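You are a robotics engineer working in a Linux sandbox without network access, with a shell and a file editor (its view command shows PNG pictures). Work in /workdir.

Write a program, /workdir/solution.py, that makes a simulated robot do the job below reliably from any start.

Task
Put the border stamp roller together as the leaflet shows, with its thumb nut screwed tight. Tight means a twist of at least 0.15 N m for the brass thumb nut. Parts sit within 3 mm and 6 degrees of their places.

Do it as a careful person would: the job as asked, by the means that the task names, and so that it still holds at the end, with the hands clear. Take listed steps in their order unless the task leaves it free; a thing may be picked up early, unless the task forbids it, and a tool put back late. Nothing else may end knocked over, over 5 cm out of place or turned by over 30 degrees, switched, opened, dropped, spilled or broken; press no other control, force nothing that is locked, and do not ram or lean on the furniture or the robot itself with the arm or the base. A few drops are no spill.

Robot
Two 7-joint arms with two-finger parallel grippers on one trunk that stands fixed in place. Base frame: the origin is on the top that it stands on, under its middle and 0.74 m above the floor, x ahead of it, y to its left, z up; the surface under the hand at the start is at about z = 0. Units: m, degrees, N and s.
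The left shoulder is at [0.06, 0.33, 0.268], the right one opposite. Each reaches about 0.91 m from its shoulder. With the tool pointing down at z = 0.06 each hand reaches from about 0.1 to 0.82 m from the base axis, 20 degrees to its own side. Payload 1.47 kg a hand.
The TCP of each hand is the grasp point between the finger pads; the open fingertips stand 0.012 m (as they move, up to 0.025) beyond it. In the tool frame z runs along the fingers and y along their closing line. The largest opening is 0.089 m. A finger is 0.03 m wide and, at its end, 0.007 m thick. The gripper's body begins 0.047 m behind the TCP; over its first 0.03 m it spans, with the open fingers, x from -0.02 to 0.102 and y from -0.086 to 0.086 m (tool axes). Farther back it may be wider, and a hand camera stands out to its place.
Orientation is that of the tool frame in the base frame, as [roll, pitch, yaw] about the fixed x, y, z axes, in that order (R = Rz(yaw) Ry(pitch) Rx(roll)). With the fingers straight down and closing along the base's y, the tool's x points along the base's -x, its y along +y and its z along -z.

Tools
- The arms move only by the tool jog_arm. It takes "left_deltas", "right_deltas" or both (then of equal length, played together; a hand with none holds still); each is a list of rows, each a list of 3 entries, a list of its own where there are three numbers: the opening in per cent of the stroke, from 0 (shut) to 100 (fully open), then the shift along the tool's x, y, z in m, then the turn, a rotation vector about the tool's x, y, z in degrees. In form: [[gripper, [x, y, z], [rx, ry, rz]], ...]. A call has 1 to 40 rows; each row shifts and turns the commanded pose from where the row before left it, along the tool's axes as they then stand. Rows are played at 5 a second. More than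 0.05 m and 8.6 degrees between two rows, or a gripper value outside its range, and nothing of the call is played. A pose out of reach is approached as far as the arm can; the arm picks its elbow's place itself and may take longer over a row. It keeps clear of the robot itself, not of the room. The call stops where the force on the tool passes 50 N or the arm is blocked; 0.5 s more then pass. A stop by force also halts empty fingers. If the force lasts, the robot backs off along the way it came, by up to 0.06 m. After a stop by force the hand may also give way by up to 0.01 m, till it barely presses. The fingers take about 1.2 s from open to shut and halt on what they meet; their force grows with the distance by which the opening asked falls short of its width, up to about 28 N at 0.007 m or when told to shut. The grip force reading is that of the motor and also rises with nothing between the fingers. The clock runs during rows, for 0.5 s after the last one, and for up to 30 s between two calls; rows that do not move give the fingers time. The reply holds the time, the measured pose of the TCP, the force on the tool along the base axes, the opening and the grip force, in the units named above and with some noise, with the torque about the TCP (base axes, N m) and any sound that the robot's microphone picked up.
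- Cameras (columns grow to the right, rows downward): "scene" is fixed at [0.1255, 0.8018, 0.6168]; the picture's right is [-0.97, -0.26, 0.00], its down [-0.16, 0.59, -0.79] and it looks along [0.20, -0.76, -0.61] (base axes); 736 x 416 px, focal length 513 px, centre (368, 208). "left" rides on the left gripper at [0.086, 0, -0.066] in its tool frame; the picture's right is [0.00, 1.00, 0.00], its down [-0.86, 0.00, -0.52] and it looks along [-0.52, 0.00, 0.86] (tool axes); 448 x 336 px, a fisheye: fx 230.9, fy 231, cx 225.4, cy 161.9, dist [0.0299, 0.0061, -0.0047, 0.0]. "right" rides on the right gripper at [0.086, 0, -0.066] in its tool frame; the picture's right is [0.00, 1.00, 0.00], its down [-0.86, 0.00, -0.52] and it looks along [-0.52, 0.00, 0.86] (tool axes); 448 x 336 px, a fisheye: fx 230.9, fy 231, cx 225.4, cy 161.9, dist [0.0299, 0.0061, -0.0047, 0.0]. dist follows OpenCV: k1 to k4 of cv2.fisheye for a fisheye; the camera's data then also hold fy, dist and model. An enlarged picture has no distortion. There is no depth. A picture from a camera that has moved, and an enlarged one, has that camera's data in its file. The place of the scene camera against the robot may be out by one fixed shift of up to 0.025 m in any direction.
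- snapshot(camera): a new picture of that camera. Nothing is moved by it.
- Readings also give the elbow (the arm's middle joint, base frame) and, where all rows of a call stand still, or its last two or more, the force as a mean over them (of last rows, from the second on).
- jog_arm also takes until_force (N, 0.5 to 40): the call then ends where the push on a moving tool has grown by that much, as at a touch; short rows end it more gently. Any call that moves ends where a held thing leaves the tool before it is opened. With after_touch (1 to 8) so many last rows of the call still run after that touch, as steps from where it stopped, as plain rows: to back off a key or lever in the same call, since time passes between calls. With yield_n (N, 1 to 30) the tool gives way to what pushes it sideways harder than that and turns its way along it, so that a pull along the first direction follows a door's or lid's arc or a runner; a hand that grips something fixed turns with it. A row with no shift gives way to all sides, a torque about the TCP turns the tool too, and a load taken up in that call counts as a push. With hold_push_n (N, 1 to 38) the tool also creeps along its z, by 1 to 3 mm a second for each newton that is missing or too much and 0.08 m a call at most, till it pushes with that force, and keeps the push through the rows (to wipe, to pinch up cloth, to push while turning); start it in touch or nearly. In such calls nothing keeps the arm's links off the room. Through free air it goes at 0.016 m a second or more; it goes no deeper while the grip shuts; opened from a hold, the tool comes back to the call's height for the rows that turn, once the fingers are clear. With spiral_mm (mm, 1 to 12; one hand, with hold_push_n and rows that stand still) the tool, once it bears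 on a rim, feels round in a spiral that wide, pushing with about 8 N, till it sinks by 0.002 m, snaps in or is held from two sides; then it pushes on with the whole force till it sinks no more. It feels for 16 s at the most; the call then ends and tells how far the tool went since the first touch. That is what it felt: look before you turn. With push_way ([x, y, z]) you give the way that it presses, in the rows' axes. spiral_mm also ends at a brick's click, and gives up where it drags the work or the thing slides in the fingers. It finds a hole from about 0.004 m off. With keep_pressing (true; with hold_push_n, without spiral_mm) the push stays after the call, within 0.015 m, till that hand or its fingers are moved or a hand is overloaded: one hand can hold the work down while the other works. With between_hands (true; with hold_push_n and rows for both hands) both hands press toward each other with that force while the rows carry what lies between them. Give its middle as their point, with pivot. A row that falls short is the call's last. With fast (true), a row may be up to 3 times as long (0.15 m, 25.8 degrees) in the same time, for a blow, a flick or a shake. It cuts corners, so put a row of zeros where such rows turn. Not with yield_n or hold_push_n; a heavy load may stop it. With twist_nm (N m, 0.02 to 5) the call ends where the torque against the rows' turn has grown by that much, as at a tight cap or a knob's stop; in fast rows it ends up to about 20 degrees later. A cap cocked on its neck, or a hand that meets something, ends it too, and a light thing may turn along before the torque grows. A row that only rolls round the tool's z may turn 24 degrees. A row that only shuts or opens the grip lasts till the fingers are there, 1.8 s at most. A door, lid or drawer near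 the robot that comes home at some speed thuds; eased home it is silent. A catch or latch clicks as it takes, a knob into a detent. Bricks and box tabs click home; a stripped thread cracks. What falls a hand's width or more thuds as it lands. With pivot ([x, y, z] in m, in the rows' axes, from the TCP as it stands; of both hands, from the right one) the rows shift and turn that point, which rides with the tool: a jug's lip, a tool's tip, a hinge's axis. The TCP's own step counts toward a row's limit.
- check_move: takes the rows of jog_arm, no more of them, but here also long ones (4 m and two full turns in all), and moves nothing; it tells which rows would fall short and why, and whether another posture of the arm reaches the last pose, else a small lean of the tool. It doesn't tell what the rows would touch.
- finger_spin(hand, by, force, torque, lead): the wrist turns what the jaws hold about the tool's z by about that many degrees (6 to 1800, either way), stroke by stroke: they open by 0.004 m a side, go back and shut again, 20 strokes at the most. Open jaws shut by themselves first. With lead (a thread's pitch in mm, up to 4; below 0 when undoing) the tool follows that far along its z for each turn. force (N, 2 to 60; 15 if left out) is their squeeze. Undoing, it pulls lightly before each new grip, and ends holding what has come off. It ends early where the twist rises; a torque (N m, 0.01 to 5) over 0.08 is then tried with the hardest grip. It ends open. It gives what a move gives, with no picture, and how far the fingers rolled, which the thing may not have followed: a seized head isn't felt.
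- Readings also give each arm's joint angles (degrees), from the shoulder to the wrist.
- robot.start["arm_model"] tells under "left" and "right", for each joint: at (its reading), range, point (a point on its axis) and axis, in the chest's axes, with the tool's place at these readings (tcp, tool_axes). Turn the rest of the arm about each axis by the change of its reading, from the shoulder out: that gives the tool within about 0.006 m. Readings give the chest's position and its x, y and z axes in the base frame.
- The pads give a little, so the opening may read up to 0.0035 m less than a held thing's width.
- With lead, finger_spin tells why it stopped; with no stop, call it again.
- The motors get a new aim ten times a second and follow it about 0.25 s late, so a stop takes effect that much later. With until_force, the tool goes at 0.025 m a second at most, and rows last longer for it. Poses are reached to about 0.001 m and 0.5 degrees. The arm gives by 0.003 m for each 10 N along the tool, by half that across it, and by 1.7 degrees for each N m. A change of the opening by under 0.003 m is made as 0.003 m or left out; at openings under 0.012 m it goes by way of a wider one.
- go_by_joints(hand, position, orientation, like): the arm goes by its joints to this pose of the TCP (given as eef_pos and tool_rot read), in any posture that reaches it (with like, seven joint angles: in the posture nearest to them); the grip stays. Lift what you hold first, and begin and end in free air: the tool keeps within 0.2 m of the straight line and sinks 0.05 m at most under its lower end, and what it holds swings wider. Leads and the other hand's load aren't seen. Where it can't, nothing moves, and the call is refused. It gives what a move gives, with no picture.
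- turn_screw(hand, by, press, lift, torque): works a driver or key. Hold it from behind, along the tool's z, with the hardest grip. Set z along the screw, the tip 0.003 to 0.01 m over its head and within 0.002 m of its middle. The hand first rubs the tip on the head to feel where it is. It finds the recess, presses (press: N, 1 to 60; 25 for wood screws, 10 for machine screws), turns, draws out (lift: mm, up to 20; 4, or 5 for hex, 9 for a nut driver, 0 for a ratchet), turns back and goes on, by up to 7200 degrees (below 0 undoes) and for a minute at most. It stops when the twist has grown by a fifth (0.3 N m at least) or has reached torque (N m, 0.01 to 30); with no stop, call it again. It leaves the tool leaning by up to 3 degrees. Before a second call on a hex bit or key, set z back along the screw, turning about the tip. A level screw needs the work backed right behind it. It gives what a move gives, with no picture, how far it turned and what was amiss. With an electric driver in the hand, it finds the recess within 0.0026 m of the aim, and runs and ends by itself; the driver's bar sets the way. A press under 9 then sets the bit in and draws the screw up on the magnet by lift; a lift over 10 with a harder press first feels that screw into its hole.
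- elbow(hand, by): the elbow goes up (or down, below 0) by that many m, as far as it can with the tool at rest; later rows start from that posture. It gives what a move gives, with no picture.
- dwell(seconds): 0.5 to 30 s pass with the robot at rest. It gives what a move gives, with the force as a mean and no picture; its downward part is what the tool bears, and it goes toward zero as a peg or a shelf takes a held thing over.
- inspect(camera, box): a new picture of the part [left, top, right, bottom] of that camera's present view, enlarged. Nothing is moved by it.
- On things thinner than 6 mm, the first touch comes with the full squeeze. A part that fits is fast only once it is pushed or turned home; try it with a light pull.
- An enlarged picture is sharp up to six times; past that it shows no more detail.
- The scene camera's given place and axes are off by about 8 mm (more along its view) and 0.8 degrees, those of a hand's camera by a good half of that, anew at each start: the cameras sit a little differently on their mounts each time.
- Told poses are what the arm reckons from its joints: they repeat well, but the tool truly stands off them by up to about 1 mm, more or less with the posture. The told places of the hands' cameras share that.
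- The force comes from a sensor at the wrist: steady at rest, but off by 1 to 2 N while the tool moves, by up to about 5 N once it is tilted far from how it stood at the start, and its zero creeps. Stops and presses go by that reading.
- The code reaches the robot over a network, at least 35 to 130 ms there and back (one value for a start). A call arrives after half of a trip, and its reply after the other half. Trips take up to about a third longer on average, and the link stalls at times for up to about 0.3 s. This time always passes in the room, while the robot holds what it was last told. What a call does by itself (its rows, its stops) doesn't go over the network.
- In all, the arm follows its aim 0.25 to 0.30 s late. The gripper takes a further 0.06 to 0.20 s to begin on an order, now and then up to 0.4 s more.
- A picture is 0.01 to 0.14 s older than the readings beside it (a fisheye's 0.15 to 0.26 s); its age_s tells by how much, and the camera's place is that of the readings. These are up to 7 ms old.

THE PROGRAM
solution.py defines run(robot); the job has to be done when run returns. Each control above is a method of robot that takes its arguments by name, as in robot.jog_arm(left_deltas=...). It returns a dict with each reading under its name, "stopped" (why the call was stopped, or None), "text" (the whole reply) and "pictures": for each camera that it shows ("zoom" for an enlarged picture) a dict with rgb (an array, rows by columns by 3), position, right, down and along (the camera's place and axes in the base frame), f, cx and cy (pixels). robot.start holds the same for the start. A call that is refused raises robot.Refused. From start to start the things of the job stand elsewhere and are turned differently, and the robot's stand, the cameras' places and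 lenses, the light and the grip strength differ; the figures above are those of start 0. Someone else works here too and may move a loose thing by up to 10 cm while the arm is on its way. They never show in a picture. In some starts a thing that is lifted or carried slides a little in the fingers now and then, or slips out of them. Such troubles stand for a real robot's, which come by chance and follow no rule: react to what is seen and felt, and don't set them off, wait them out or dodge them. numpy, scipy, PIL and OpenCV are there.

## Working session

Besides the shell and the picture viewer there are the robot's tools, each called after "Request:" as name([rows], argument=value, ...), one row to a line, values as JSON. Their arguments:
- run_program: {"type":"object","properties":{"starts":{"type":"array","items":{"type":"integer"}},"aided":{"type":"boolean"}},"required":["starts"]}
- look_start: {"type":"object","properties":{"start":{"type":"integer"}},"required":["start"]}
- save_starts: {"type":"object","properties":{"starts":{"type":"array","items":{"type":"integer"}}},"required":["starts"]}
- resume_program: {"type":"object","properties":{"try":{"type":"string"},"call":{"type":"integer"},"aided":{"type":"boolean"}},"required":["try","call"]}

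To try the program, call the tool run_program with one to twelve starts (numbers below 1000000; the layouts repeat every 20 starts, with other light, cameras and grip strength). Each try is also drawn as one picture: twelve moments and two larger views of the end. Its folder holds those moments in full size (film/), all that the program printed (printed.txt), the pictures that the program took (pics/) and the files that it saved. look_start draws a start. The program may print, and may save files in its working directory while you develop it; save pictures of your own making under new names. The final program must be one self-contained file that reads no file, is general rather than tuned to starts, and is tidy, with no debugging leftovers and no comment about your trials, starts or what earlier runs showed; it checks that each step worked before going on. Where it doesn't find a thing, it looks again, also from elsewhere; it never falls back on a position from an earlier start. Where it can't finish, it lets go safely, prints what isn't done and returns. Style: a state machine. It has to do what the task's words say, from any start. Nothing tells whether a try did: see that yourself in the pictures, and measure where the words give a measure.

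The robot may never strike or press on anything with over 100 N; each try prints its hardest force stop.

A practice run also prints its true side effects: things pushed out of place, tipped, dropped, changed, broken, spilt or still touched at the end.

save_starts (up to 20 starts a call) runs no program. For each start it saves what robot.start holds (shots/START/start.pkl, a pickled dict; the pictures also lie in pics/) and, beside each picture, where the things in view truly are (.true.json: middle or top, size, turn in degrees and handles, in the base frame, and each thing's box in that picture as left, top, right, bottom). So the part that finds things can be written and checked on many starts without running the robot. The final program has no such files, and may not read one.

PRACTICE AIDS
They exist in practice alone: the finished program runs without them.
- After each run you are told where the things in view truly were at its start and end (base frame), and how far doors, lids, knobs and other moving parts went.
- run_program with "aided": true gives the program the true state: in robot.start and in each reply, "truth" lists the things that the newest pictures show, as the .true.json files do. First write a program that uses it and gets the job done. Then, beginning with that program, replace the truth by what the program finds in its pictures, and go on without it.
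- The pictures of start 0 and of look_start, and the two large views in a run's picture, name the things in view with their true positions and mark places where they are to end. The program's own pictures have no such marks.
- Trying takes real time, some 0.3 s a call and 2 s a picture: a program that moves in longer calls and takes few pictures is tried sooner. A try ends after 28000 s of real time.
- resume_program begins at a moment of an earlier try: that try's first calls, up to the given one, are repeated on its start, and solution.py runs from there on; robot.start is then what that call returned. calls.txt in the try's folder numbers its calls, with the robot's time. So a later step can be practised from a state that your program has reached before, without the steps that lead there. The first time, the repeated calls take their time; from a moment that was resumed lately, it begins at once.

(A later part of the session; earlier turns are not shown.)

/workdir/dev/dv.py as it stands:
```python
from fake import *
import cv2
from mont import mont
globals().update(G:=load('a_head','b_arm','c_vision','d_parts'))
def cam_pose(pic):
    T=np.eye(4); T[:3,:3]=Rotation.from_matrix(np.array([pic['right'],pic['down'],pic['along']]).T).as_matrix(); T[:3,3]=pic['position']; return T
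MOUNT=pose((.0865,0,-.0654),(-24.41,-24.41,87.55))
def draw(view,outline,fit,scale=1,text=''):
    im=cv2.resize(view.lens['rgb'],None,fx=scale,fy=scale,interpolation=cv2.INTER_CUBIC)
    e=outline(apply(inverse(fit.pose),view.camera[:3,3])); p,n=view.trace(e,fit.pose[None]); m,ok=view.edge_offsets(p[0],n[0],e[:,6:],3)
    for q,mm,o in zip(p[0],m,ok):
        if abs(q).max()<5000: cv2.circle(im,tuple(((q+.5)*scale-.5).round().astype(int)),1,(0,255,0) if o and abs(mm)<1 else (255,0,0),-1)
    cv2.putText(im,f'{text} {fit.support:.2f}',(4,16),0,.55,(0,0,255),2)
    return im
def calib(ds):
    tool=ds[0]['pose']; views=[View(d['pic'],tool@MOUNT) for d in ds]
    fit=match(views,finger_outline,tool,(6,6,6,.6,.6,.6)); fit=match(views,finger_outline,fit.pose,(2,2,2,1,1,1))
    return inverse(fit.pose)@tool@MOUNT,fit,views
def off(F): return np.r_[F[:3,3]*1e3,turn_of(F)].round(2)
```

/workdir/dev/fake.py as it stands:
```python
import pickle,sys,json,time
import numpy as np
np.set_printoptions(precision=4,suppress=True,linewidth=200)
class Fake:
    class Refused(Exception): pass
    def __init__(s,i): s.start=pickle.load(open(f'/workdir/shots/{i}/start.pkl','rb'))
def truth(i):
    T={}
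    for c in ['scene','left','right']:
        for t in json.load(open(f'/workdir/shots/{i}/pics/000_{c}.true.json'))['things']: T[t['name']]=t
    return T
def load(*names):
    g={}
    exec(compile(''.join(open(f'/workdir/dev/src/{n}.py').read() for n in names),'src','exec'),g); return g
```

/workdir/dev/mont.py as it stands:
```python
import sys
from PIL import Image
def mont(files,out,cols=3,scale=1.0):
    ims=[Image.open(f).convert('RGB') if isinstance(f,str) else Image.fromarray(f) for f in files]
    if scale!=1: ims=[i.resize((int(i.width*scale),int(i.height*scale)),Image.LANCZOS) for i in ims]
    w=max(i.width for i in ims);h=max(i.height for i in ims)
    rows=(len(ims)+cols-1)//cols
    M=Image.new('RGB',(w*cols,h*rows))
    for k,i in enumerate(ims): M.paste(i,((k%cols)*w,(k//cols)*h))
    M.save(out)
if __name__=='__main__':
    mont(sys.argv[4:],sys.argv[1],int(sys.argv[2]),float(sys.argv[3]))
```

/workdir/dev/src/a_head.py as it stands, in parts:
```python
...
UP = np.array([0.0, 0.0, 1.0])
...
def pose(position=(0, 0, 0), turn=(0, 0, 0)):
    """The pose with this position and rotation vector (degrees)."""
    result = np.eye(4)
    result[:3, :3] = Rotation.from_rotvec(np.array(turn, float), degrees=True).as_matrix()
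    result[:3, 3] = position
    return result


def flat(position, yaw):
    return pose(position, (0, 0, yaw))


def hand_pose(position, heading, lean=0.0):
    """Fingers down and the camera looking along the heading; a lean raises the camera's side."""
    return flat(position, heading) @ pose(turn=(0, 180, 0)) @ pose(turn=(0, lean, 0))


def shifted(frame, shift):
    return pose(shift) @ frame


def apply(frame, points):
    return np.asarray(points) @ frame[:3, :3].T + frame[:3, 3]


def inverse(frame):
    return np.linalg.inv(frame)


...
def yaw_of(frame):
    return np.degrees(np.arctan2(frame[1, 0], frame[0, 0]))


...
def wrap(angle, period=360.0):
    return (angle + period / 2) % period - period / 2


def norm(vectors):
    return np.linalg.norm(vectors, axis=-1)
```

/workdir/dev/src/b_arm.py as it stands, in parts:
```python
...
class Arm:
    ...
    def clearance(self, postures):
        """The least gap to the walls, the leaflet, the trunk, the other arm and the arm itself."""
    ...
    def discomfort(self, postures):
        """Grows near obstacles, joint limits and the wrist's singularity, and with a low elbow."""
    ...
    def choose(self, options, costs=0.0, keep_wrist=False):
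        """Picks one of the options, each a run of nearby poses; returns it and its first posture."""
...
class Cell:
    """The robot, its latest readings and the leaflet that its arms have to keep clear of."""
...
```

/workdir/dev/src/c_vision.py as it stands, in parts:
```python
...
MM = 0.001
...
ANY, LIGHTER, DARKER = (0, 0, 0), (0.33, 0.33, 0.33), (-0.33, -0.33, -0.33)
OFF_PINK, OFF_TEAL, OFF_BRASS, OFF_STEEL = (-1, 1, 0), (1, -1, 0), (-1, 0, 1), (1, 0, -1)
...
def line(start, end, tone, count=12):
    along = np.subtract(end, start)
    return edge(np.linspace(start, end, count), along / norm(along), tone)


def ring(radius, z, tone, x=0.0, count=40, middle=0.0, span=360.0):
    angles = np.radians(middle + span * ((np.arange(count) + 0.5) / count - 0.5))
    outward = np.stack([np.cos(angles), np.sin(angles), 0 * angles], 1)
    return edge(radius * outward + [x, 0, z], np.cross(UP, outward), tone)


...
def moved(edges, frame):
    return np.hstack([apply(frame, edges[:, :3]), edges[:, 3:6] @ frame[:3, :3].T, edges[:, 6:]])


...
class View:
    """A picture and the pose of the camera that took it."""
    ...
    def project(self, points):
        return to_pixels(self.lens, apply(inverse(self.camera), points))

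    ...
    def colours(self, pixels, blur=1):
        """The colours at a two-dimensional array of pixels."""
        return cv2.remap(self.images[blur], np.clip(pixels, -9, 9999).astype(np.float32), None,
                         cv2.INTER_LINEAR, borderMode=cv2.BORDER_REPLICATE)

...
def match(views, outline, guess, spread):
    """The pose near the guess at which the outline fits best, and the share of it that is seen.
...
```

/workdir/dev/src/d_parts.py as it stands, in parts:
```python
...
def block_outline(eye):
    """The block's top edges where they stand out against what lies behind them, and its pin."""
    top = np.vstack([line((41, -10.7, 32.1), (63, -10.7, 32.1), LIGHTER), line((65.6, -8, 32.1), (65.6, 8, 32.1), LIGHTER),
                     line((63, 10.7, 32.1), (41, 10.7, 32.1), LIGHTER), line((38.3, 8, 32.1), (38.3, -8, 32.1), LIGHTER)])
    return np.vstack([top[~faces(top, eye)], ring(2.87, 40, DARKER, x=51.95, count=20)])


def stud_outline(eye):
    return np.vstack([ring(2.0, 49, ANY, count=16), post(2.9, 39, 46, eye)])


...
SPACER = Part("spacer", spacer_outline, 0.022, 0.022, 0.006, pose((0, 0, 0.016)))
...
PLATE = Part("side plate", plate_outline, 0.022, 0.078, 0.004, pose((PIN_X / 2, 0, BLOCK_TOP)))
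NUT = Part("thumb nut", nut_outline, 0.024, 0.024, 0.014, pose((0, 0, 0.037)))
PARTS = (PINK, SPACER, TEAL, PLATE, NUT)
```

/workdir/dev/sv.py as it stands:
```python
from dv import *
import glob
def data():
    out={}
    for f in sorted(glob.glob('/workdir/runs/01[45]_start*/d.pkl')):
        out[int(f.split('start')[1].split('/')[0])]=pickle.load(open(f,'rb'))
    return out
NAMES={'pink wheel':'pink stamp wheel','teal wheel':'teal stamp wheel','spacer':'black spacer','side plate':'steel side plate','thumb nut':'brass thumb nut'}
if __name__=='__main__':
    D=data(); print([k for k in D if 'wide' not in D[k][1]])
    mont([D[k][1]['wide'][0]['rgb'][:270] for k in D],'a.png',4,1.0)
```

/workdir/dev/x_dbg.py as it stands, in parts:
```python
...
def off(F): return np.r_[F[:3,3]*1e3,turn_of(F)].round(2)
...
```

View /workdir/dev/a.png

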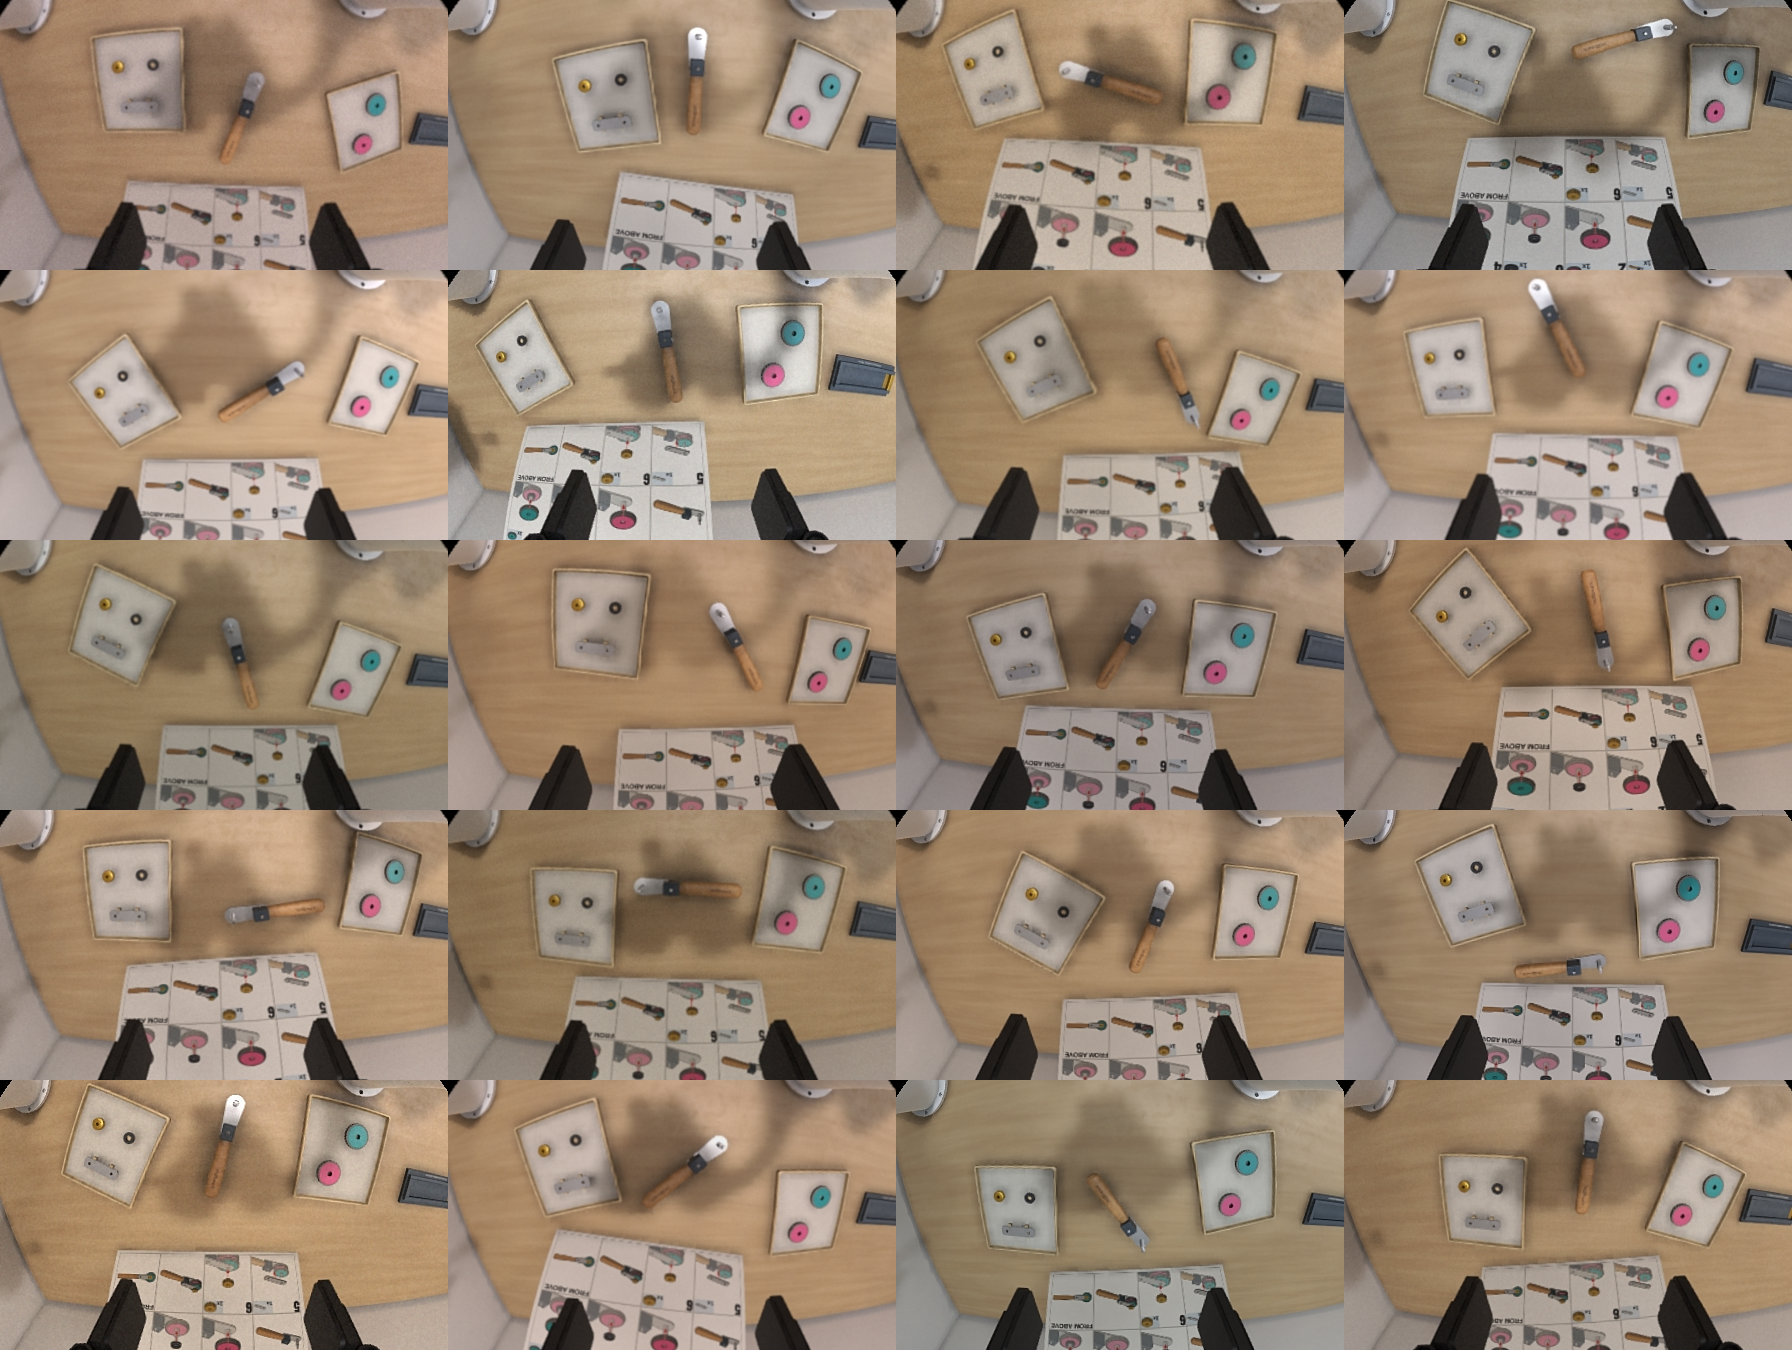

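```bash
cd /workdir/dev; cat > t20.py <<'EOF'
from sv import *
D=data()
Sketch=namedtuple("Sketch","edges contrast yaws")
class Plan:
    CELL=0.002; LOW=np.array([-0.2,-0.7]); SHAPE=(480,740); PAD=125
    def __init__(s,view):
        s.view=view; s.layers={}
        s.grid=s.LOW+s.CELL*np.indices(s.SHAPE).transpose(1,2,0)
        s.inner=s.grid[s.PAD:-s.PAD,s.PAD:-s.PAD]
    def layer(s,z,tone):
        key=round(z,3)
        if key not in s.layers:
            s.layers[key]=np.log(s.view.colours(s.view.project(np.dstack([s.grid,np.full(s.SHAPE,z)])))+10)
        if (key,*tone) not in s.layers: s.layers[(key,*tone)]=s.layers[key]@np.float32(tone)
        return s.layers[(key,*tone)]
    def votes(s,sk,yaw):
        tot=0; h,w=s.inner.shape[:2]
        for e in moved(sk.edges,flat((0,0,0),yaw)):
            L=s.layer(e[2],e[6:]); n=np.cross(e[3:6],UP)[:2]*0.003
            (a,b),(c,d)=[np.round((e[:2]+k*n)/s.CELL).astype(int)+s.PAD for k in (1,-1)]
            ch=L[a:a+h,b:b+w]-L[c:c+h,d:d+w]
            tot=tot+ch/(np.abs(ch)+sk.contrast)
        return tot/len(sk.edges)
    def search(s,sk):
        V=np.array([s.votes(sk,y) for y in sk.yaws]); return V.max(0),np.array(sk.yaws)[V.argmax(0)]
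def rect(x0,x1,hw,z,tone,nl,ns):
    return np.vstack([line((x0+3,-hw,z),(x1-3,-hw,z),tone,nl),line((x1,-hw+3,z),(x1,hw-3,z),tone,ns),line((x1-3,hw,z),(x0+3,hw,z),tone,nl),line((x0,hw-3,z),(x0,-hw+3,z),tone,ns)])
OFF_GRIP=(-1,0.5,0.5)
OFF_PLATE=(1,0.3,-0.7)
SK={
 'pink wheel':Sketch(ring(22,18,OFF_PINK,count=16),.2,[0]),
 'teal wheel':Sketch(ring(22,16,OFF_TEAL,count=16),.2,[0]),
 'thumb nut':Sketch(ring(12,18,OFF_BRASS,count=12),.3,[0]),
 'spacer':Sketch(ring(11,18,LIGHTER,count=12),.3,[0]),
 'side plate':Sketch(rect(-39,39,11,18,OFF_PLATE,8,3),.06,range(0,180,6)),
 'handle':Sketch(np.vstack([rect(38,66,11,30,LIGHTER,3,3),line((80,-13,14),(165,-13,14),OFF_GRIP,6),line((165,13,14),(80,13,14),OFF_GRIP,6),ring(13,14,OFF_GRIP,x=165,count=3,span=150)]),.1,range(0,360,4)),
 'tray':Sketch(rect(-84,84,94,10,OFF_STEEL,8,8),.15,range(0,180,3)),
 'leaflet':Sketch(np.vstack([line((0,205,3),(0,-205,3),OFF_STEEL,24),line((10,-210,18),(30,-210,48),OFF_STEEL,3),line((30,210,48),(10,210,18),OFF_STEEL,3)]),.15,np.arange(-30,30,1.5)),
}
def truepose(T,n):
    if n=='handle': h=T['roller handle']; return [flat(h['centre'][:2]+[0],h['yaw'])@pose((-.081,0,0))]
    if n=='leaflet': l=T['roller leaflet']; return [flat(l['centre'][:2]+[0],l['yaw']+90)@pose((-0.0965,0,0))]
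    if n=='tray': return [flat(T[k]['centre'][:2]+[0],T[k]['yaw']) for k in ('stamp wheel tray','roller fittings tray') if k in T]
    t=T[NAMES[n]]; return [flat(t['centre'][:2]+[0],t['yaw'])]
if __name__=='__main__':
  P={k:Plan(View(*D[k][1]['wide'])) for k in D}
  for n in (sys.argv[1:] or SK):
    res=[]; t0=time.time()
    for k in D:
        T=D[k][0]; p=P[k]; S,Y=p.search(SK[n]); tp=truepose(T,n)
        if n!='leaflet':
            lf=truepose(T,'leaflet')[0]; q=(p.inner-lf[:2,3])@lf[:2,:2]; S=np.where((q[...,0]>-.01)&(abs(q[...,1])<.25),-1,S)
        near=[norm(p.inner-t[:2,3])<.02 for t in tp]; far=~np.any(near,0)
        j=np.unravel_index(np.where(far,S,-1).argmax(),S.shape)
        for t,m in zip(tp,near):
            i=np.unravel_index(np.where(m,S,-1).argmax(),S.shape)
            res.append([k,S[i],S[j],*((p.inner[i]-t[:2,3])*1e3),wrap(Y[i]-yaw_of(t),180 if n!='handle' else 360) if len(SK[n].yaws)>1 else 0,*p.inner[j]])
    r=np.array(res); print(n,'time',round((time.time()-t0)/len(D),2),'true min/mean',r[:,1].min().round(2),r[:,1].mean().round(2),'false max/mean',r[:,2].max().round(2),r[:,2].mean().round(2),'margin',(r[:,1]-r[:,2]).min().round(2),'err mean',r[:,3:6].mean(0).round(1),'max',abs(r[:,3:6]).max(0).round(1))
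    print(r[np.argsort(r[:,1]-r[:,2])[:2]].round(2))
EOF
python3 t20.py
```

```text
pink wheel time 0.04 true min/mean 0.59 0.62 false max/mean 0.2 0.17 margin 0.4 err mean [ 0.7 -1.1  0. ] max [3. 3. 0.]
[[29.    0.6   0.2   1.   -3.    0.    0.39  0.38]
 [20.    0.59  0.19 -0.   -3.    0.    0.39  0.37]]
teal wheel time 0.04 true min/mean 0.54 0.64 false max/mean 0.23 0.2 margin 0.33 err mean [ 0.9 -0.7  0. ] max [4. 3. 0.]
[[32.    0.54  0.21  1.    1.    0.    0.3   0.14]
 [22.    0.6   0.19  2.   -2.    0.    0.26  0.03]]
thumb nut time 0.01 true min/mean 0.63 0.66 false max/mean 0.34 0.29 margin 0.34 err mean [0.2 2.3 0. ] max [3. 5. 0.]
[[26.    0.66  0.32  0.    1.    0.    0.35  0.19]
 [31.    0.67  0.33  0.    4.    0.    0.28  0.13]]
spacer time 0.01 true min/mean 0.65 0.69 false max/mean 0.52 0.48 margin 0.16 err mean [0.6 0.5 0. ] max [4. 3. 0.]
[[28.    0.68  0.52  0.    1.    0.    0.32  0.1 ]
 [24.    0.67  0.5  -2.    1.    0.    0.32  0.17]]
side plate time 0.11 true min/mean 0.39 0.5 false max/mean 0.8 0.74 margin -0.4 err mean [-2.2  3.3  0.8] max [6. 8. 7.]
[[29.    0.39  0.8  -3.    2.    3.    0.34  0.53]
 [35.    0.44  0.78 -5.    8.   -2.    0.33  0.48]]
handle time 0.38 true min/mean 0.48 0.59 false max/mean 0.5 0.4 margin 0.05 err mean [-1.6 -1.   0.4] max [17.1  6.3  7. ]
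[[ 35.     0.48   0.43 -17.13  -0.4    7.     0.39   0.13]
 [ 29.     0.5    0.41  -3.07  -0.88  -1.     0.41   0.51]]
tray time 0.31 true min/mean 0.46 0.49 false max/mean 0.29 0.27 margin 0.18 err mean [ 0.8 -0.3 -0. ] max [4. 5. 2.]
[[34.    0.46  0.28 -2.    3.    0.    0.33  0.36]
 [21.    0.46  0.28 -1.    1.   -1.    0.31  0.36]]
leaflet time 0.29 true min/mean 0.44 0.51 false max/mean 0.48 0.43 margin 0.05 err mean [ 0.5 -0.7  0. ] max [3.3 5.7 2. ]
[[38.    0.44  0.39 -2.63  0.05  0.    0.51  0.14]
 [34.    0.48  0.41 -0.63  0.05  0.    0.51  0.17]]
```

```bash
cd /workdir/dev; cat > t21.py <<'EOF'
from t20 import *
ims=[]
for k in D:
    T=D[k][0]; v=View(*D[k][1]['wide']); t=truepose(T,'side plate')[0]
    f=lambda pts: np.log(v.colours(v.project(apply(t,np.array(pts)*MM))[None])[0]+10).mean(0)
    i=f([[x,y,18] for x in (-12,0,12) for y in (-4,0,4)])
    print(k,i.round(2),*[(f([[x,y,18] for x in (-12,0,12) for y in ys])-i).round(2) for ys in ((-15,),(15,),(-20,20))])
    ims.append(cv2.resize(D[k][1]['side plate'][0]['rgb'],(224,224),interpolation=cv2.INTER_AREA))
mont(ims,'a.png',7)
EOF
python3 t21.py
```

```text
20 [5.05 4.98 5.  ] [-0.19 -0.22 -0.26] [0.08 0.06 0.02] [ 0.03  0.01 -0.03]
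21 [4.99 4.97 4.99] [-0.28 -0.31 -0.36] [0.12 0.1  0.07] [-0.   -0.02 -0.07]
22 [5.04 4.99 4.95] [0.12 0.1  0.04] [ 0.05  0.03 -0.  ] [0.18 0.16 0.11]
23 [4.98 4.99 5.02] [-0.1  -0.13 -0.18] [0.07 0.06 0.03] [0.11 0.09 0.05]
24 [5.1  5.06 5.08] [ 0.04  0.01 -0.04] [0.2  0.18 0.14] [0.18 0.17 0.12]
25 [5.04 5.04 5.07] [0.11 0.09 0.03] [0.15 0.13 0.07] [0.22 0.2  0.15]
26 [5.02 4.98 4.97] [-0.06 -0.09 -0.15] [ 0.06  0.03 -0.  ] [0.08 0.05 0.01]
27 [5.08 5.05 5.07] [ 0.01 -0.01 -0.06] [0.16 0.15 0.11] [0.17 0.15 0.11]
28 [4.9  4.89 4.87] [-0.11 -0.14 -0.19] [0.17 0.16 0.12] [0.11 0.09 0.05]
29 [5.02 4.96 4.93] [-0.27 -0.31 -0.38] [0.07 0.05 0.01] [-0.   -0.03 -0.08]
30 [4.87 4.84 4.86] [-0.02 -0.05 -0.11] [0.17 0.15 0.11] [0.15 0.13 0.09]
31 [5.03 4.96 4.93] [ 0.07  0.04 -0.01] [-0.05 -0.08 -0.13] [0.09 0.07 0.02]
32 [5.07 5.02 5.  ] [-0.06 -0.09 -0.14] [0.13 0.12 0.08] [0.13 0.11 0.07]
33 [4.9  4.86 4.82] [-0.06 -0.09 -0.14] [0.15 0.14 0.11] [0.14 0.12 0.08]
34 [5.01 4.97 4.95] [-0.18 -0.22 -0.26] [0.17 0.16 0.12] [ 0.06  0.04 -0.  ]
35 [5.03 5.01 5.04] [-0.05 -0.08 -0.14] [ 0.05  0.03 -0.01] [0.1  0.08 0.04]
36 [5.1  5.04 5.01] [-0.14 -0.19 -0.25] [0.12 0.09 0.05] [0.09 0.07 0.01]
37 [5.09 5.03 5.02] [ 0.   -0.03 -0.09] [0.13 0.11 0.06] [0.15 0.13 0.08]
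38 [4.88 4.9  4.91] [-0.12 -0.13 -0.19] [0.22 0.21 0.17] [0.1  0.08 0.04]
39 [4.97 4.93 4.9 ] [-0.05 -0.08 -0.13] [0.17 0.16 0.14] [0.15 0.13 0.1 ]
```

View /workdir/dev/a.png

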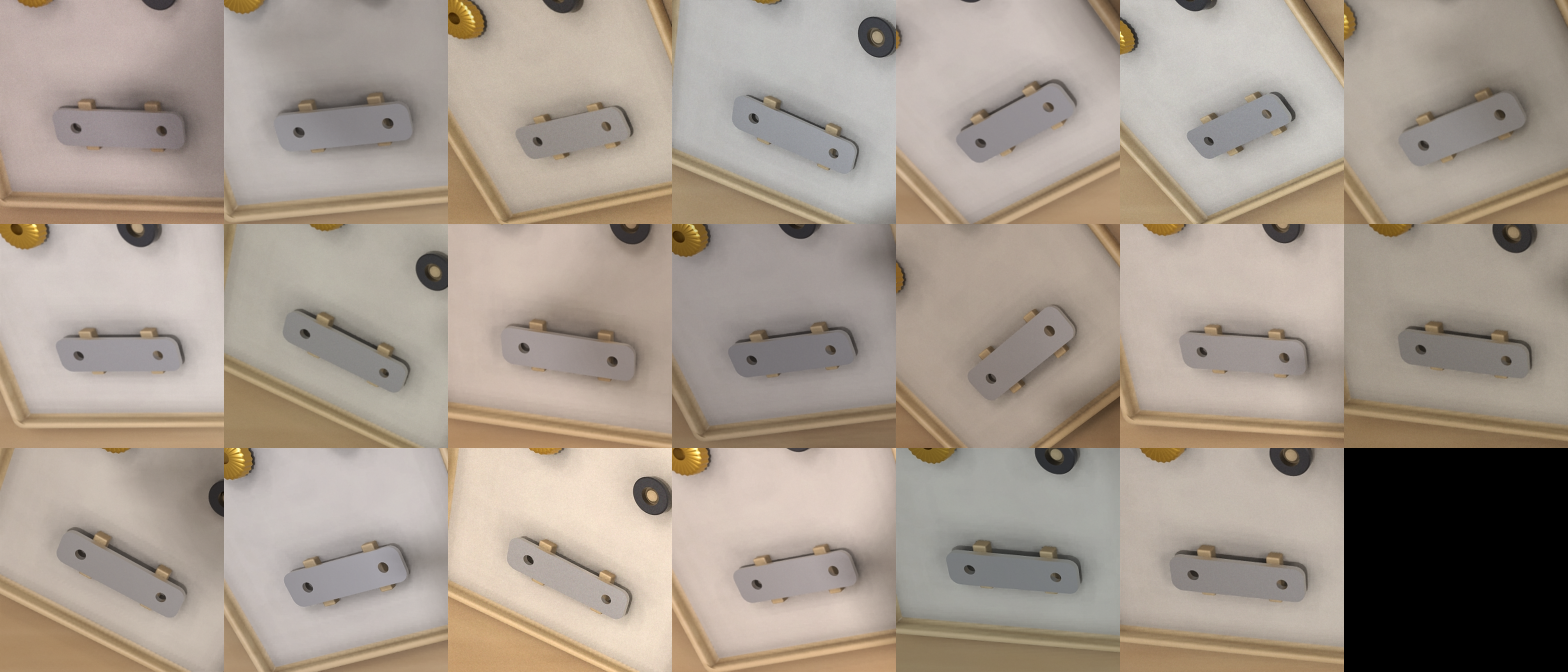

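```bash
cd /workdir/dev; cat > t22.py <<'EOF'
from t20 import *
P={k:Plan(View(*D[k][1]['wide'])) for k in D}
def ev(n,sk,mask=()):
    res=[]; t0=time.time()
    for k in D:
        T=D[k][0]; p=P[k]; S,Y=p.search(sk); tp=truepose(T,n)
        if n!='leaflet':
            lf=truepose(T,'leaflet')[0]; q=(p.inner-lf[:2,3])@lf[:2,:2]; S=np.where((q[...,0]>-.01)&(abs(q[...,1])<.25),-1,S)
        for m in mask:
            t=truepose(T,m)[0]
            if m=='handle': t=t@pose((.03,0,0))
            S=np.where(norm(p.inner-t[:2,3])<(.05 if m=='handle' else .036),-1,S)
        near=[norm(p.inner-t[:2,3])<.025 for t in tp]; far=~np.any(near,0)
        j=np.unravel_index(np.where(far,S,-1).argmax(),S.shape)
        for t,m in zip(tp,near):
            i=np.unravel_index(np.where(m,S,-1).argmax(),S.shape)
            res.append([k,S[i],S[j],*((p.inner[i]-t[:2,3])*1e3),wrap(Y[i]-yaw_of(t),180 if n!='handle' else 360) if len(sk.yaws)>1 else 0,*p.inner[j]])
    r=np.array(res); print(n,'time',round((time.time()-t0)/len(D),2),'true min/mean',r[:,1].min().round(2),r[:,1].mean().round(2),'false max/mean',r[:,2].max().round(2),r[:,2].mean().round(2),'margin',(r[:,1]-r[:,2]).min().round(2),'err mean',r[:,3:6].mean(0).round(1),'max',abs(r[:,3:6]).max(0).round(1),r[np.argmin(r[:,1]-r[:,2])].round(2)[[0,6,7]])
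if __name__=='__main__':
  for c0 in (.01,.02,.04):
    holes=[ring(3,18,np.array(LIGHTER)*c0/.08,x=x,count=4) for x in (-26,26)]
    ev('side plate',Sketch(np.vstack([rect(-39,39,11,18,OFF_STEEL,8,3),*holes]),c0,range(0,180,6)))
    ev('side plate',Sketch(np.vstack([rect(-39,39,11,18,OFF_STEEL,8,3),*holes]),c0,range(0,180,6)),('teal wheel','handle'))
  for c0 in (.05,.1):
   for grip in ((-1,.5,.5),(-1,0,1),(-2,2,0)):
    for blk in (LIGHTER,(.15,.15,.15),OFF_STEEL):
      print(c0,grip,blk,end=' ')
      ev('handle',Sketch(np.vstack([rect(38,66,11,30,blk,3,3),line((80,-13,14),(165,-13,14),grip,6),line((165,13,14),(80,13,14),grip,6),ring(13,14,grip,x=165,count=3,span=150)]),c0,range(0,360,4)))
EOF
python3 t22.py
```

```text
side plate time 0.18 true min/mean 0.69 0.74 false max/mean 0.83 0.78 margin -0.12 err mean [ 0.8 -0.2  0.4] max [4. 2. 5.] [23.    0.17  0.23]
side plate time 0.13 true min/mean 0.69 0.74 false max/mean 0.77 0.71 margin -0.02 err mean [ 0.8 -0.2  0.4] max [4. 2. 5.] [38.   0.1 -0.3]
side plate time 0.13 true min/mean 0.59 0.64 false max/mean 0.78 0.74 margin -0.18 err mean [ 0.7 -0.2  0.8] max [3. 2. 3.] [30.    0.27  0.11]
side plate time 0.13 true min/mean 0.59 0.64 false max/mean 0.69 0.63 margin -0.04 err mean [ 0.7 -0.2  0.8] max [3. 2. 3.] [38.   0.1 -0.3]
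side plate time 0.13 true min/mean 0.47 0.52 false max/mean 0.71 0.66 margin -0.23 err mean [ 0.7 -0.2  0.8] max [3. 2. 3.] [30.    0.27  0.11]
side plate time 0.14 true min/mean 0.47 0.52 false max/mean 0.58 0.53 margin -0.06 err mean [ 0.7 -0.2  0.8] max [3. 2. 3.] [38.   0.1 -0.3]
0.05 (-1, 0.5, 0.5) (0.33, 0.33, 0.33) handle time 0.44 true min/mean 0.58 0.73 false max/mean 0.62 0.51 margin 0.07 err mean [-1.3 -1.3  0.6] max [17.1  6.9  7. ] [35.    0.45 -0.1 ]
0.05 (-1, 0.5, 0.5) (0.15, 0.15, 0.15) handle time 0.36 true min/mean 0.54 0.67 false max/mean 0.57 0.45 margin 0.07 err mean [-1.6 -1.1  0.4] max [17.1  6.3  7. ] [35.    0.45 -0.1 ]
0.05 (-1, 0.5, 0.5) (1, 0, -1) handle time 0.38 true min/mean 0.7 0.72 false max/mean 0.59 0.5 margin 0.12 err mean [ 1.5 -0.1 -0.6] max [4.4 7.8 3. ] [20.    0.24  0.37]
0.05 (-1, 0, 1) (0.33, 0.33, 0.33) handle time 0.39 true min/mean 0.62 0.76 false max/mean 0.65 0.53 margin 0.06 err mean [-1.3 -1.3  0.6] max [17.1  6.9  7. ] [35.    0.45 -0.1 ]
0.05 (-1, 0, 1) (0.15, 0.15, 0.15) handle time 0.38 true min/mean 0.57 0.71 false max/mean 0.6 0.48 margin 0.06 err mean [-1.6 -1.1  0.4] max [17.1  6.3  7. ] [35.    0.45 -0.1 ]
0.05 (-1, 0, 1) (1, 0, -1) handle time 0.38 true min/mean 0.73 0.76 false max/mean 0.59 0.51 margin 0.19 err mean [ 1.5 -0.1 -0.6] max [4.4 7.8 3. ] [33.    0.26  0.26]
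0.05 (-2, 2, 0) (0.33, 0.33, 0.33) handle time 0.41 true min/mean 0.61 0.75 false max/mean 0.64 0.55 margin 0.04 err mean [-1.5 -1.2  0.4] max [17.1  6.3  7. ] [35.    0.19  0.28]
0.05 (-2, 2, 0) (0.15, 0.15, 0.15) handle time 0.42 true min/mean 0.56 0.7 false max/mean 0.58 0.49 margin 0.06 err mean [-1.6 -1.1  0.4] max [17.1  6.3  7. ] [35.    0.19  0.28]
0.05 (-2, 2, 0) (1, 0, -1) handle time 0.37 true min/mean 0.72 0.75 false max/mean 0.65 0.56 margin 0.08 err mean [ 1.4 -0.1 -0.6] max [4.4 7.8 3. ] [20.    0.24  0.38]
0.1 (-1, 0.5, 0.5) (0.33, 0.33, 0.33) handle time 0.39 true min/mean 0.48 0.59 false max/mean 0.5 0.4 margin 0.07 err mean [-1.6 -1.   0.4] max [17.1  6.3  7. ] [35.    0.39  0.13]
0.1 (-1, 0.5, 0.5) (0.15, 0.15, 0.15) handle time 0.39 true min/mean 0.42 0.52 false max/mean 0.45 0.34 margin 0.07 err mean [-1.6 -0.7  0.2] max [17.1  5.4  7. ] [35.    0.39  0.13]
0.1 (-1, 0.5, 0.5) (1, 0, -1) handle time 0.39 true min/mean 0.55 0.58 false max/mean 0.48 0.4 margin 0.09 err mean [ 1.3 -0.5 -0.4] max [4.4 7.8 3. ] [20.    0.24  0.37]
0.1 (-1, 0, 1) (0.33, 0.33, 0.33) handle time 0.4 true min/mean 0.51 0.63 false max/mean 0.54 0.42 margin 0.08 err mean [-1.6 -1.   0.4] max [17.1  6.3  7. ] [35.    0.45 -0.1 ]
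0.1 (-1, 0, 1) (0.15, 0.15, 0.15) handle time 0.4 true min/mean 0.45 0.56 false max/mean 0.49 0.38 margin 0.06 err mean [-1.6 -0.6  0.2] max [17.1  5.4  7. ] [35.    0.45 -0.1 ]
0.1 (-1, 0, 1) (1, 0, -1) handle time 0.37 true min/mean 0.59 0.62 false max/mean 0.47 0.4 margin 0.17 err mean [ 1.4 -0.5 -0.4] max [4.4 7.8 3. ] [20.    0.24  0.37]
0.1 (-2, 2, 0) (0.33, 0.33, 0.33) handle time 0.37 true min/mean 0.5 0.62 false max/mean 0.52 0.44 margin 0.03 err mean [-1.6 -1.1  0.4] max [17.1  6.3  7. ] [35.    0.19  0.28]
0.1 (-2, 2, 0) (0.15, 0.15, 0.15) handle time 0.36 true min/mean 0.44 0.55 false max/mean 0.47 0.39 margin 0.03 err mean [-1.6 -0.8  0.2] max [17.1  7.4  7. ] [35.    0.19  0.28]
0.1 (-2, 2, 0) (1, 0, -1) handle time 0.41 true min/mean 0.58 0.61 false max/mean 0.55 0.46 margin 0.03 err mean [ 1.4 -0.5 -0.4] max [4.4 7.8 3. ] [20.    0.24  0.37]
```

```bash
cd /workdir; cut -c1-420 runs/008_start4/printed.txt | head -70
```

```text
  [254.7] down: p [380.5  93.9  28.2] rot [179.9  20.  -54.7] F [-0.3 -0.1  0.1] T [ 0.01 -0.04  0.  ] w 0.05 gf 0.1 stop None
  [256.0] shut: p [381.1  94.4  28.8] rot [-180.    20.   -54.7] F [0.5 0.6 1.4] T [ 0.01 -0.06 -0.01] w 0.0258 gf 23.9 stop None
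  [256.0] left: p [294.3 216.7  71.6] rot [180.   -0.4 124.5] F [-0.4 -0.3 -0.2] T [0.02 0.03 0.  ] w 0.0241 gf 22.9 stop None
time_s: 307.9
left_eef_pos: [0.2938, 0.2172, 0.0684]
left_tool_rot: [179.7, 0.4, -55.7]
left_contact_force: [0.0, 0.3, -0.1]
left_mean force: [0.17, 0.22, -0.09]
left_ft_torque: [-0.05, 0.01, 0.01]
left_gripper_width: 0.036
left_gripper_force: 0.0
left_joint angles: [24.4, -23.6, 1.7, 169.7, 1.3, 34.4, -30.9]
right_contact_force: [-0.5, 0.7, 2.2]
right_mean force: [-0.5, 0.78, 2.27]
right_ft_torque: [0.04, -0.06, -0.02]
right_gripper_width: 0.0258
right_gripper_force: 24.2
fingers rolled: 900.0
strokes: 6
{'roller handle': ([0.34, 0.151, 0.025], -55.0), 'brass thumb nut': ([0.293, 0.217, 0.048], -56.0)}
time_s: 370.8
left_eef_pos: [0.2932, 0.2171, 0.0659]
left_tool_rot: [179.2, 0.0, -56.4]
left_contact_force: [0.2, -0.3, -0.2]
left_mean force: [0.14, -0.23, -0.04]
left_ft_torque: [0.03, 0.03, 0.01]
left_gripper_width: 0.036
left_gripper_force: 0.1
left_joint angles: [33.3, -23.4, -9.6, 170.0, -5.6, 33.7, -27.2]
right_contact_force: [-0.5, -0.2, 2.1]
right_mean force: [-0.43, -0.19, 1.95]
right_ft_torque: [0.05, -0.01, 0.04]
right_gripper_width: 0.0258
right_gripper_force: 24.0
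fingers rolled: 900.0
strokes: 7
{'roller handle': ([0.34, 0.151, 0.025], -55.0), 'brass thumb nut': ([0.293, 0.217, 0.045], 125.0)}
time_s: 408.9
left_eef_pos: [0.2933, 0.217, 0.0647]
left_tool_rot: [179.1, -0.3, -62.9]
left_contact_force: [0.1, -0.6, -0.1]
left_mean force: [-0.04, -0.44, -0.03]
left_ft_torque: [0.08, 0.01, 0.01]
left_gripper_width: 0.0364
left_gripper_force: 0.0
left_joint angles: [33.8, -23.2, -10.3, 170.2, -5.8, 33.2, -33.7]
right_contact_force: [-0.1, 0.8, 1.7]
right_mean force: [-0.15, 0.51, 1.64]
right_ft_torque: [0.03, -0.04, 0.04]
right_gripper_width: 0.0258
right_gripper_force: 24.0
fingers rolled: 418.0
strokes: 5
stopped: the twist at the wrist rose to the torque asked for
{'roller handle': ([0.34, 0.151, 0.025], -55.0), 'brass thumb nut': ([0.293, 0.217, 0.044], 95.0)}
time_s: 420.5
left_eef_pos: [0.2937, 0.2171, 0.0646]
left_tool_rot: [179.4, -0.3, -65.0]
left_contact_force: [0.0, -0.3, -0.2]
left_mean force: [-0.11, -0.34, -0.18]
left_ft_torque: [0.04, 0.0, 0.01]
left_gripper_width: 0.0343
left_gripper_force: 0.1
left_joint angles: [33.8, -23.1, -10.3, 170.2, -6.2, 33.0, -35.4]
right_contact_force: [0.0, 0.1, 1.9]
right_mean force: [0.01, 0.2, 1.88]
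right_ft_torque: [0.04, -0.06, -0.01]
right_gripper_width: 0.0258
right_gripper_force: 23.8
fingers rolled: 1.0
```

```bash
cd /workdir/dev; cat > t23.py <<'EOF'
from dv import *
c=Cell(Fake(4)); L,R=c.left,c.right
c.leaflet_foot=flat((0.5,0,0),0)
def setq(a,q): c.readings[a.side+'_joint angles']=np.degrees(q)
o,qrest=R.choose([[hand_pose((.35,-.3,.55),h)] for h in (-90,-60,-30)]); setq(R,qrest)
o,qs=L.choose([[hand_pose((.27,.08,.36),0)]]); setq(L,qs)
for yaw in (0,-20,-40,-60,-80,-100):
  print('yaw',yaw)
  for x in (.2,.25,.3,.35):
    row=''
    for y in (.06,.12,.18,.24):
        H=flat((x,y,0),yaw); setq(R,qrest); setq(L,qs)
        try:
            o,q=L.choose([[hand_pose((x,y,z),yaw+k)@pose((-dx,0,0)) for z,dx in((.065,0),(.03,0),(.085,.07))] for k in (0,180)]); setq(L,q); dl=L.discomfort(q[None])[0]
            G=H@hand_pose((.15,0,.028),180,-20)
            o2,qr=R.choose([[G,shifted(G,UP*.06)]]); dr=R.discomfort(qr[None])[0]; setq(R,qr)
            sw=np.tile(q,(24,1)); sw[:,6]=np.linspace(-3,3,24)
            row+=f' | L{dl:4.1f}{"f" if q[5]<0 else " "} R{dr:4.1f}{"f" if qr[5]<0 else " "} gap{L.clearance(sw).min()*1e3:4.0f}'
        except Setback as e: row+=' | '+str(e)[:21]
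    print(x,row)
EOF
time python3 t23.py
```

```text
yaw 0
0.2  | L 0.0  R 0.4  gap   1 | L 1.4  R 0.2  gap  26 | L 2.1f R 0.5  gap  34 | L 2.7f R 0.5  gap   9
0.25  | L 0.0  R 5.0  gap  34 | L 0.4  R 5.1  gap  33 | L 1.9  R 5.2  gap  34 | L 2.1f R 5.5  gap  34
0.3  | the right arm has no  | the right arm has no  | the right arm has no  | the right arm has no 
0.35  | the right arm has no  | the right arm has no  | the right arm has no  | the right arm has no 
yaw -20
0.2  | L 0.9  R 0.1  gap   1 | L 1.5  R 0.1  gap  25 | L 2.1f R 0.4  gap  33 | L 5.6f R 0.3  gap  10
0.25  | L 0.0  R 1.8  gap  33 | L 0.5  R 1.8  gap  33 | L 1.8  R 1.9  gap  33 | L 3.8  R 2.0  gap  34
0.3  | the right arm has no  | the right arm has no  | the right arm has no  | the right arm has no 
0.35  | the right arm has no  | the right arm has no  | the right arm has no  | the right arm has no 
yaw -40
0.2  | L 0.6  R 0.0  gap   1 | L 1.4  R 0.1  gap  25 | L 2.1f R 0.1  gap  33 | L 6.9f R 0.1  gap   9
0.25  | L 0.0  R 0.3  gap  34 | L 0.7  R 0.1  gap  34 | L 1.9  R 0.1  gap  33 | L 2.2f R 0.2  gap  34
0.3  | L 0.0  R 2.8  gap  33 | L 0.1  R 2.8  gap  33 | L 1.2  R 2.8  gap  33 | L 1.7  R 2.9  gap  33
0.35  | the right arm has no  | the right arm has no  | the right arm has no  | the right arm has no 
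yaw -60
0.2  | L 1.0  R 0.5  gap   1 | L 1.5  R 0.2  gap  26 | L 2.1f R 0.4  gap  34 | L 2.8f R 0.1  gap   9
0.25  | L 0.0  R 0.4  gap  34 | L 0.5  R 0.3  gap  34 | L 2.6  R 0.1  gap  33 | L 2.1f R 0.1  gap  34
0.3  | L 0.0  R 0.3  gap  34 | L 0.0  R 0.3  gap  35 | L 0.5  R 0.1  gap  34 | L 1.5  R 0.1  gap  33
0.35  | L 0.0  R 0.5  gap  34 | L 0.0  R 0.5  gap  33 | L 0.0  R 0.6  gap  35 | L 0.0  R 0.6  gap  35
yaw -80
0.2  | L 1.2  R 2.0f gap   1 | L 1.8  R 2.4  gap  25 | L 2.3f R 1.5  gap  33 | L 2.5f R 0.8  gap   8
0.25  | L 0.0  R 1.0  gap  33 | L 0.5  R 1.9  gap  34 | L 2.4  R 0.5  gap  33 | L 2.1f R 0.3  gap  33
0.3  | L 0.0  R 1.1  gap  34 | L 0.0  R 1.0  gap  33 | L 0.4  R 0.3  gap  33 | L 1.5  R 0.2  gap  34
0.35  | L 0.0  R 1.5  gap  33 | L 0.0  R 0.4  gap  34 | L 0.0  R 0.4  gap  33 | L 0.1  R 0.4  gap  34
yaw -100
0.2  | the right arm has no  | the right arm has no  | the right arm has no  | L 1.9f R 7.5  gap   9
0.25  | L 0.0  R 7.8f gap  34 | L 0.4  R 2.9f gap  33 | L 2.3  R 2.1f gap  34 | L 2.2f R 0.7  gap  34
0.3  | L 0.0  R 2.9  gap  33 | L 0.0  R 2.1f gap  34 | L 0.4  R 2.3  gap  33 | L 1.2  R 2.3  gap  34
0.35  | L 0.0  R 1.3  gap  34 | L 0.0  R 1.9f gap  34 | L 0.0  R 1.1  gap  34 | L 0.1  R 0.7  gap  33
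real	0m21.402s
user	0m20.809s
sys	0m0.646s
```

```bash
cd /workdir/dev; cat > t24.py <<'EOF'
from t20 import *
rng=np.random.default_rng(0)
for p in PARTS:
    res=[]; fal=[]
    for k in D:
        T=D[k][0]; t=T[NAMES[p.name]]; g=flat(np.array(t['centre'])-[0,0,p.height/2],t['yaw']); v=View(*D[k][1][p.name])
        eye=v.camera[:3,3]; top=g[:3,3]+UP*p.height; z0=.007
        q=eye+(top-eye)*(eye[2]-z0-p.height)/(eye[2]-top[2])-UP*p.height+np.r_[rng.uniform(-3,3,2),0]*MM
        sp=(9,9,8,.3,.3,10 if p in (PLATE,NUT) else .1)
        f=match([v],p.outline,flat(q,t['yaw']+rng.uniform(-5,5)),sp); res.append([f.support,*((f.pose[:3,3]-g[:3,3])*1e3)])
        for o in ('handle','teal wheel','spacer','thumb nut','side plate'):
            if o==p.name: continue
            v=View(*D[k][1][o]); tp=truepose(T,o)[0]
            if o=='handle': tp=tp@pose((.052,0,.02) if p is SPACER else (.02,0,0))
            fal.append(match([v],p.outline,shifted(tp,UP*.007),sp).support)
    r=np.array(res); print(p.name,'sup',r[:,0].min().round(2),r[:,0].mean().round(2),'err mean',r[:,1:].mean(0).round(1),'max',abs(r[:,1:]).max(0).round(1),'false',np.array(fal).reshape(len(D),-1).max(0).round(2))
for name,o in (('handle',handle_outline),('blockstud',lambda e:np.vstack([block_outline(e),stud_outline(e)]))):
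    res=[]
    for k in D:
        H=truepose(D[k][0],'handle')[0]; v=View(*D[k][1]['handle'])
        f=match([v],o,H@flat(np.r_[rng.uniform(-5,5,2),0]*MM,rng.uniform(-3,3)),(8,8,.5,.1,.1,5)); res.append([f.support,*off(inverse(H)@f.pose)])
    r=np.array(res); print(name,r[:,0].round(2),abs(r[:,1:]).max(0))
EOF
time python3 t24.py
```

```text
pink wheel sup 0.99 1.0 err mean [1.4 0.2 0.4] max [3.1 2.2 2. ] false [0.16 0.23 0.21 0.15 0.07]
spacer sup 0.61 0.75 err mean [ 1.  -0.7 -1.1] max [3.1 2.4 4.6] false [0.32 0.33 0.33 0.21]
teal wheel sup 0.99 1.0 err mean [ 1.4  0.5 -0.3] max [3.8 1.7 2.5] false [0.15 0.18 0.13 0.07]
side plate sup 0.67 0.81 err mean [ 1.1 -0.6 -0.4] max [3.6 2.5 2. ] false [0.46 0.24 0.15 0.17]
thumb nut sup 0.94 0.97 err mean [ 0.8 -0.2  0.1] max [3.  1.9 1.6] false [0.2  0.15 0.33 0.16]
handle [0.88 0.9  0.84 0.76 0.87 0.98 0.8  0.87 0.83 0.8  0.93 0.85 0.84 0.79 0.85 0.86 0.96 0.81 0.84 0.94] [3.04 3.34 0.07 0.01 0.01 0.58]
blockstud [0.69 0.91 0.8  0.69 0.88 0.97 0.86 0.82 0.58 0.73 0.84 0.86 0.78 0.73 0.76 0.6  0.9  0.73 0.86 0.89] [3.   3.2  0.03 0.   0.   3.22]
real	0m15.617s
user	0m14.960s
sys	0m0.868s
```

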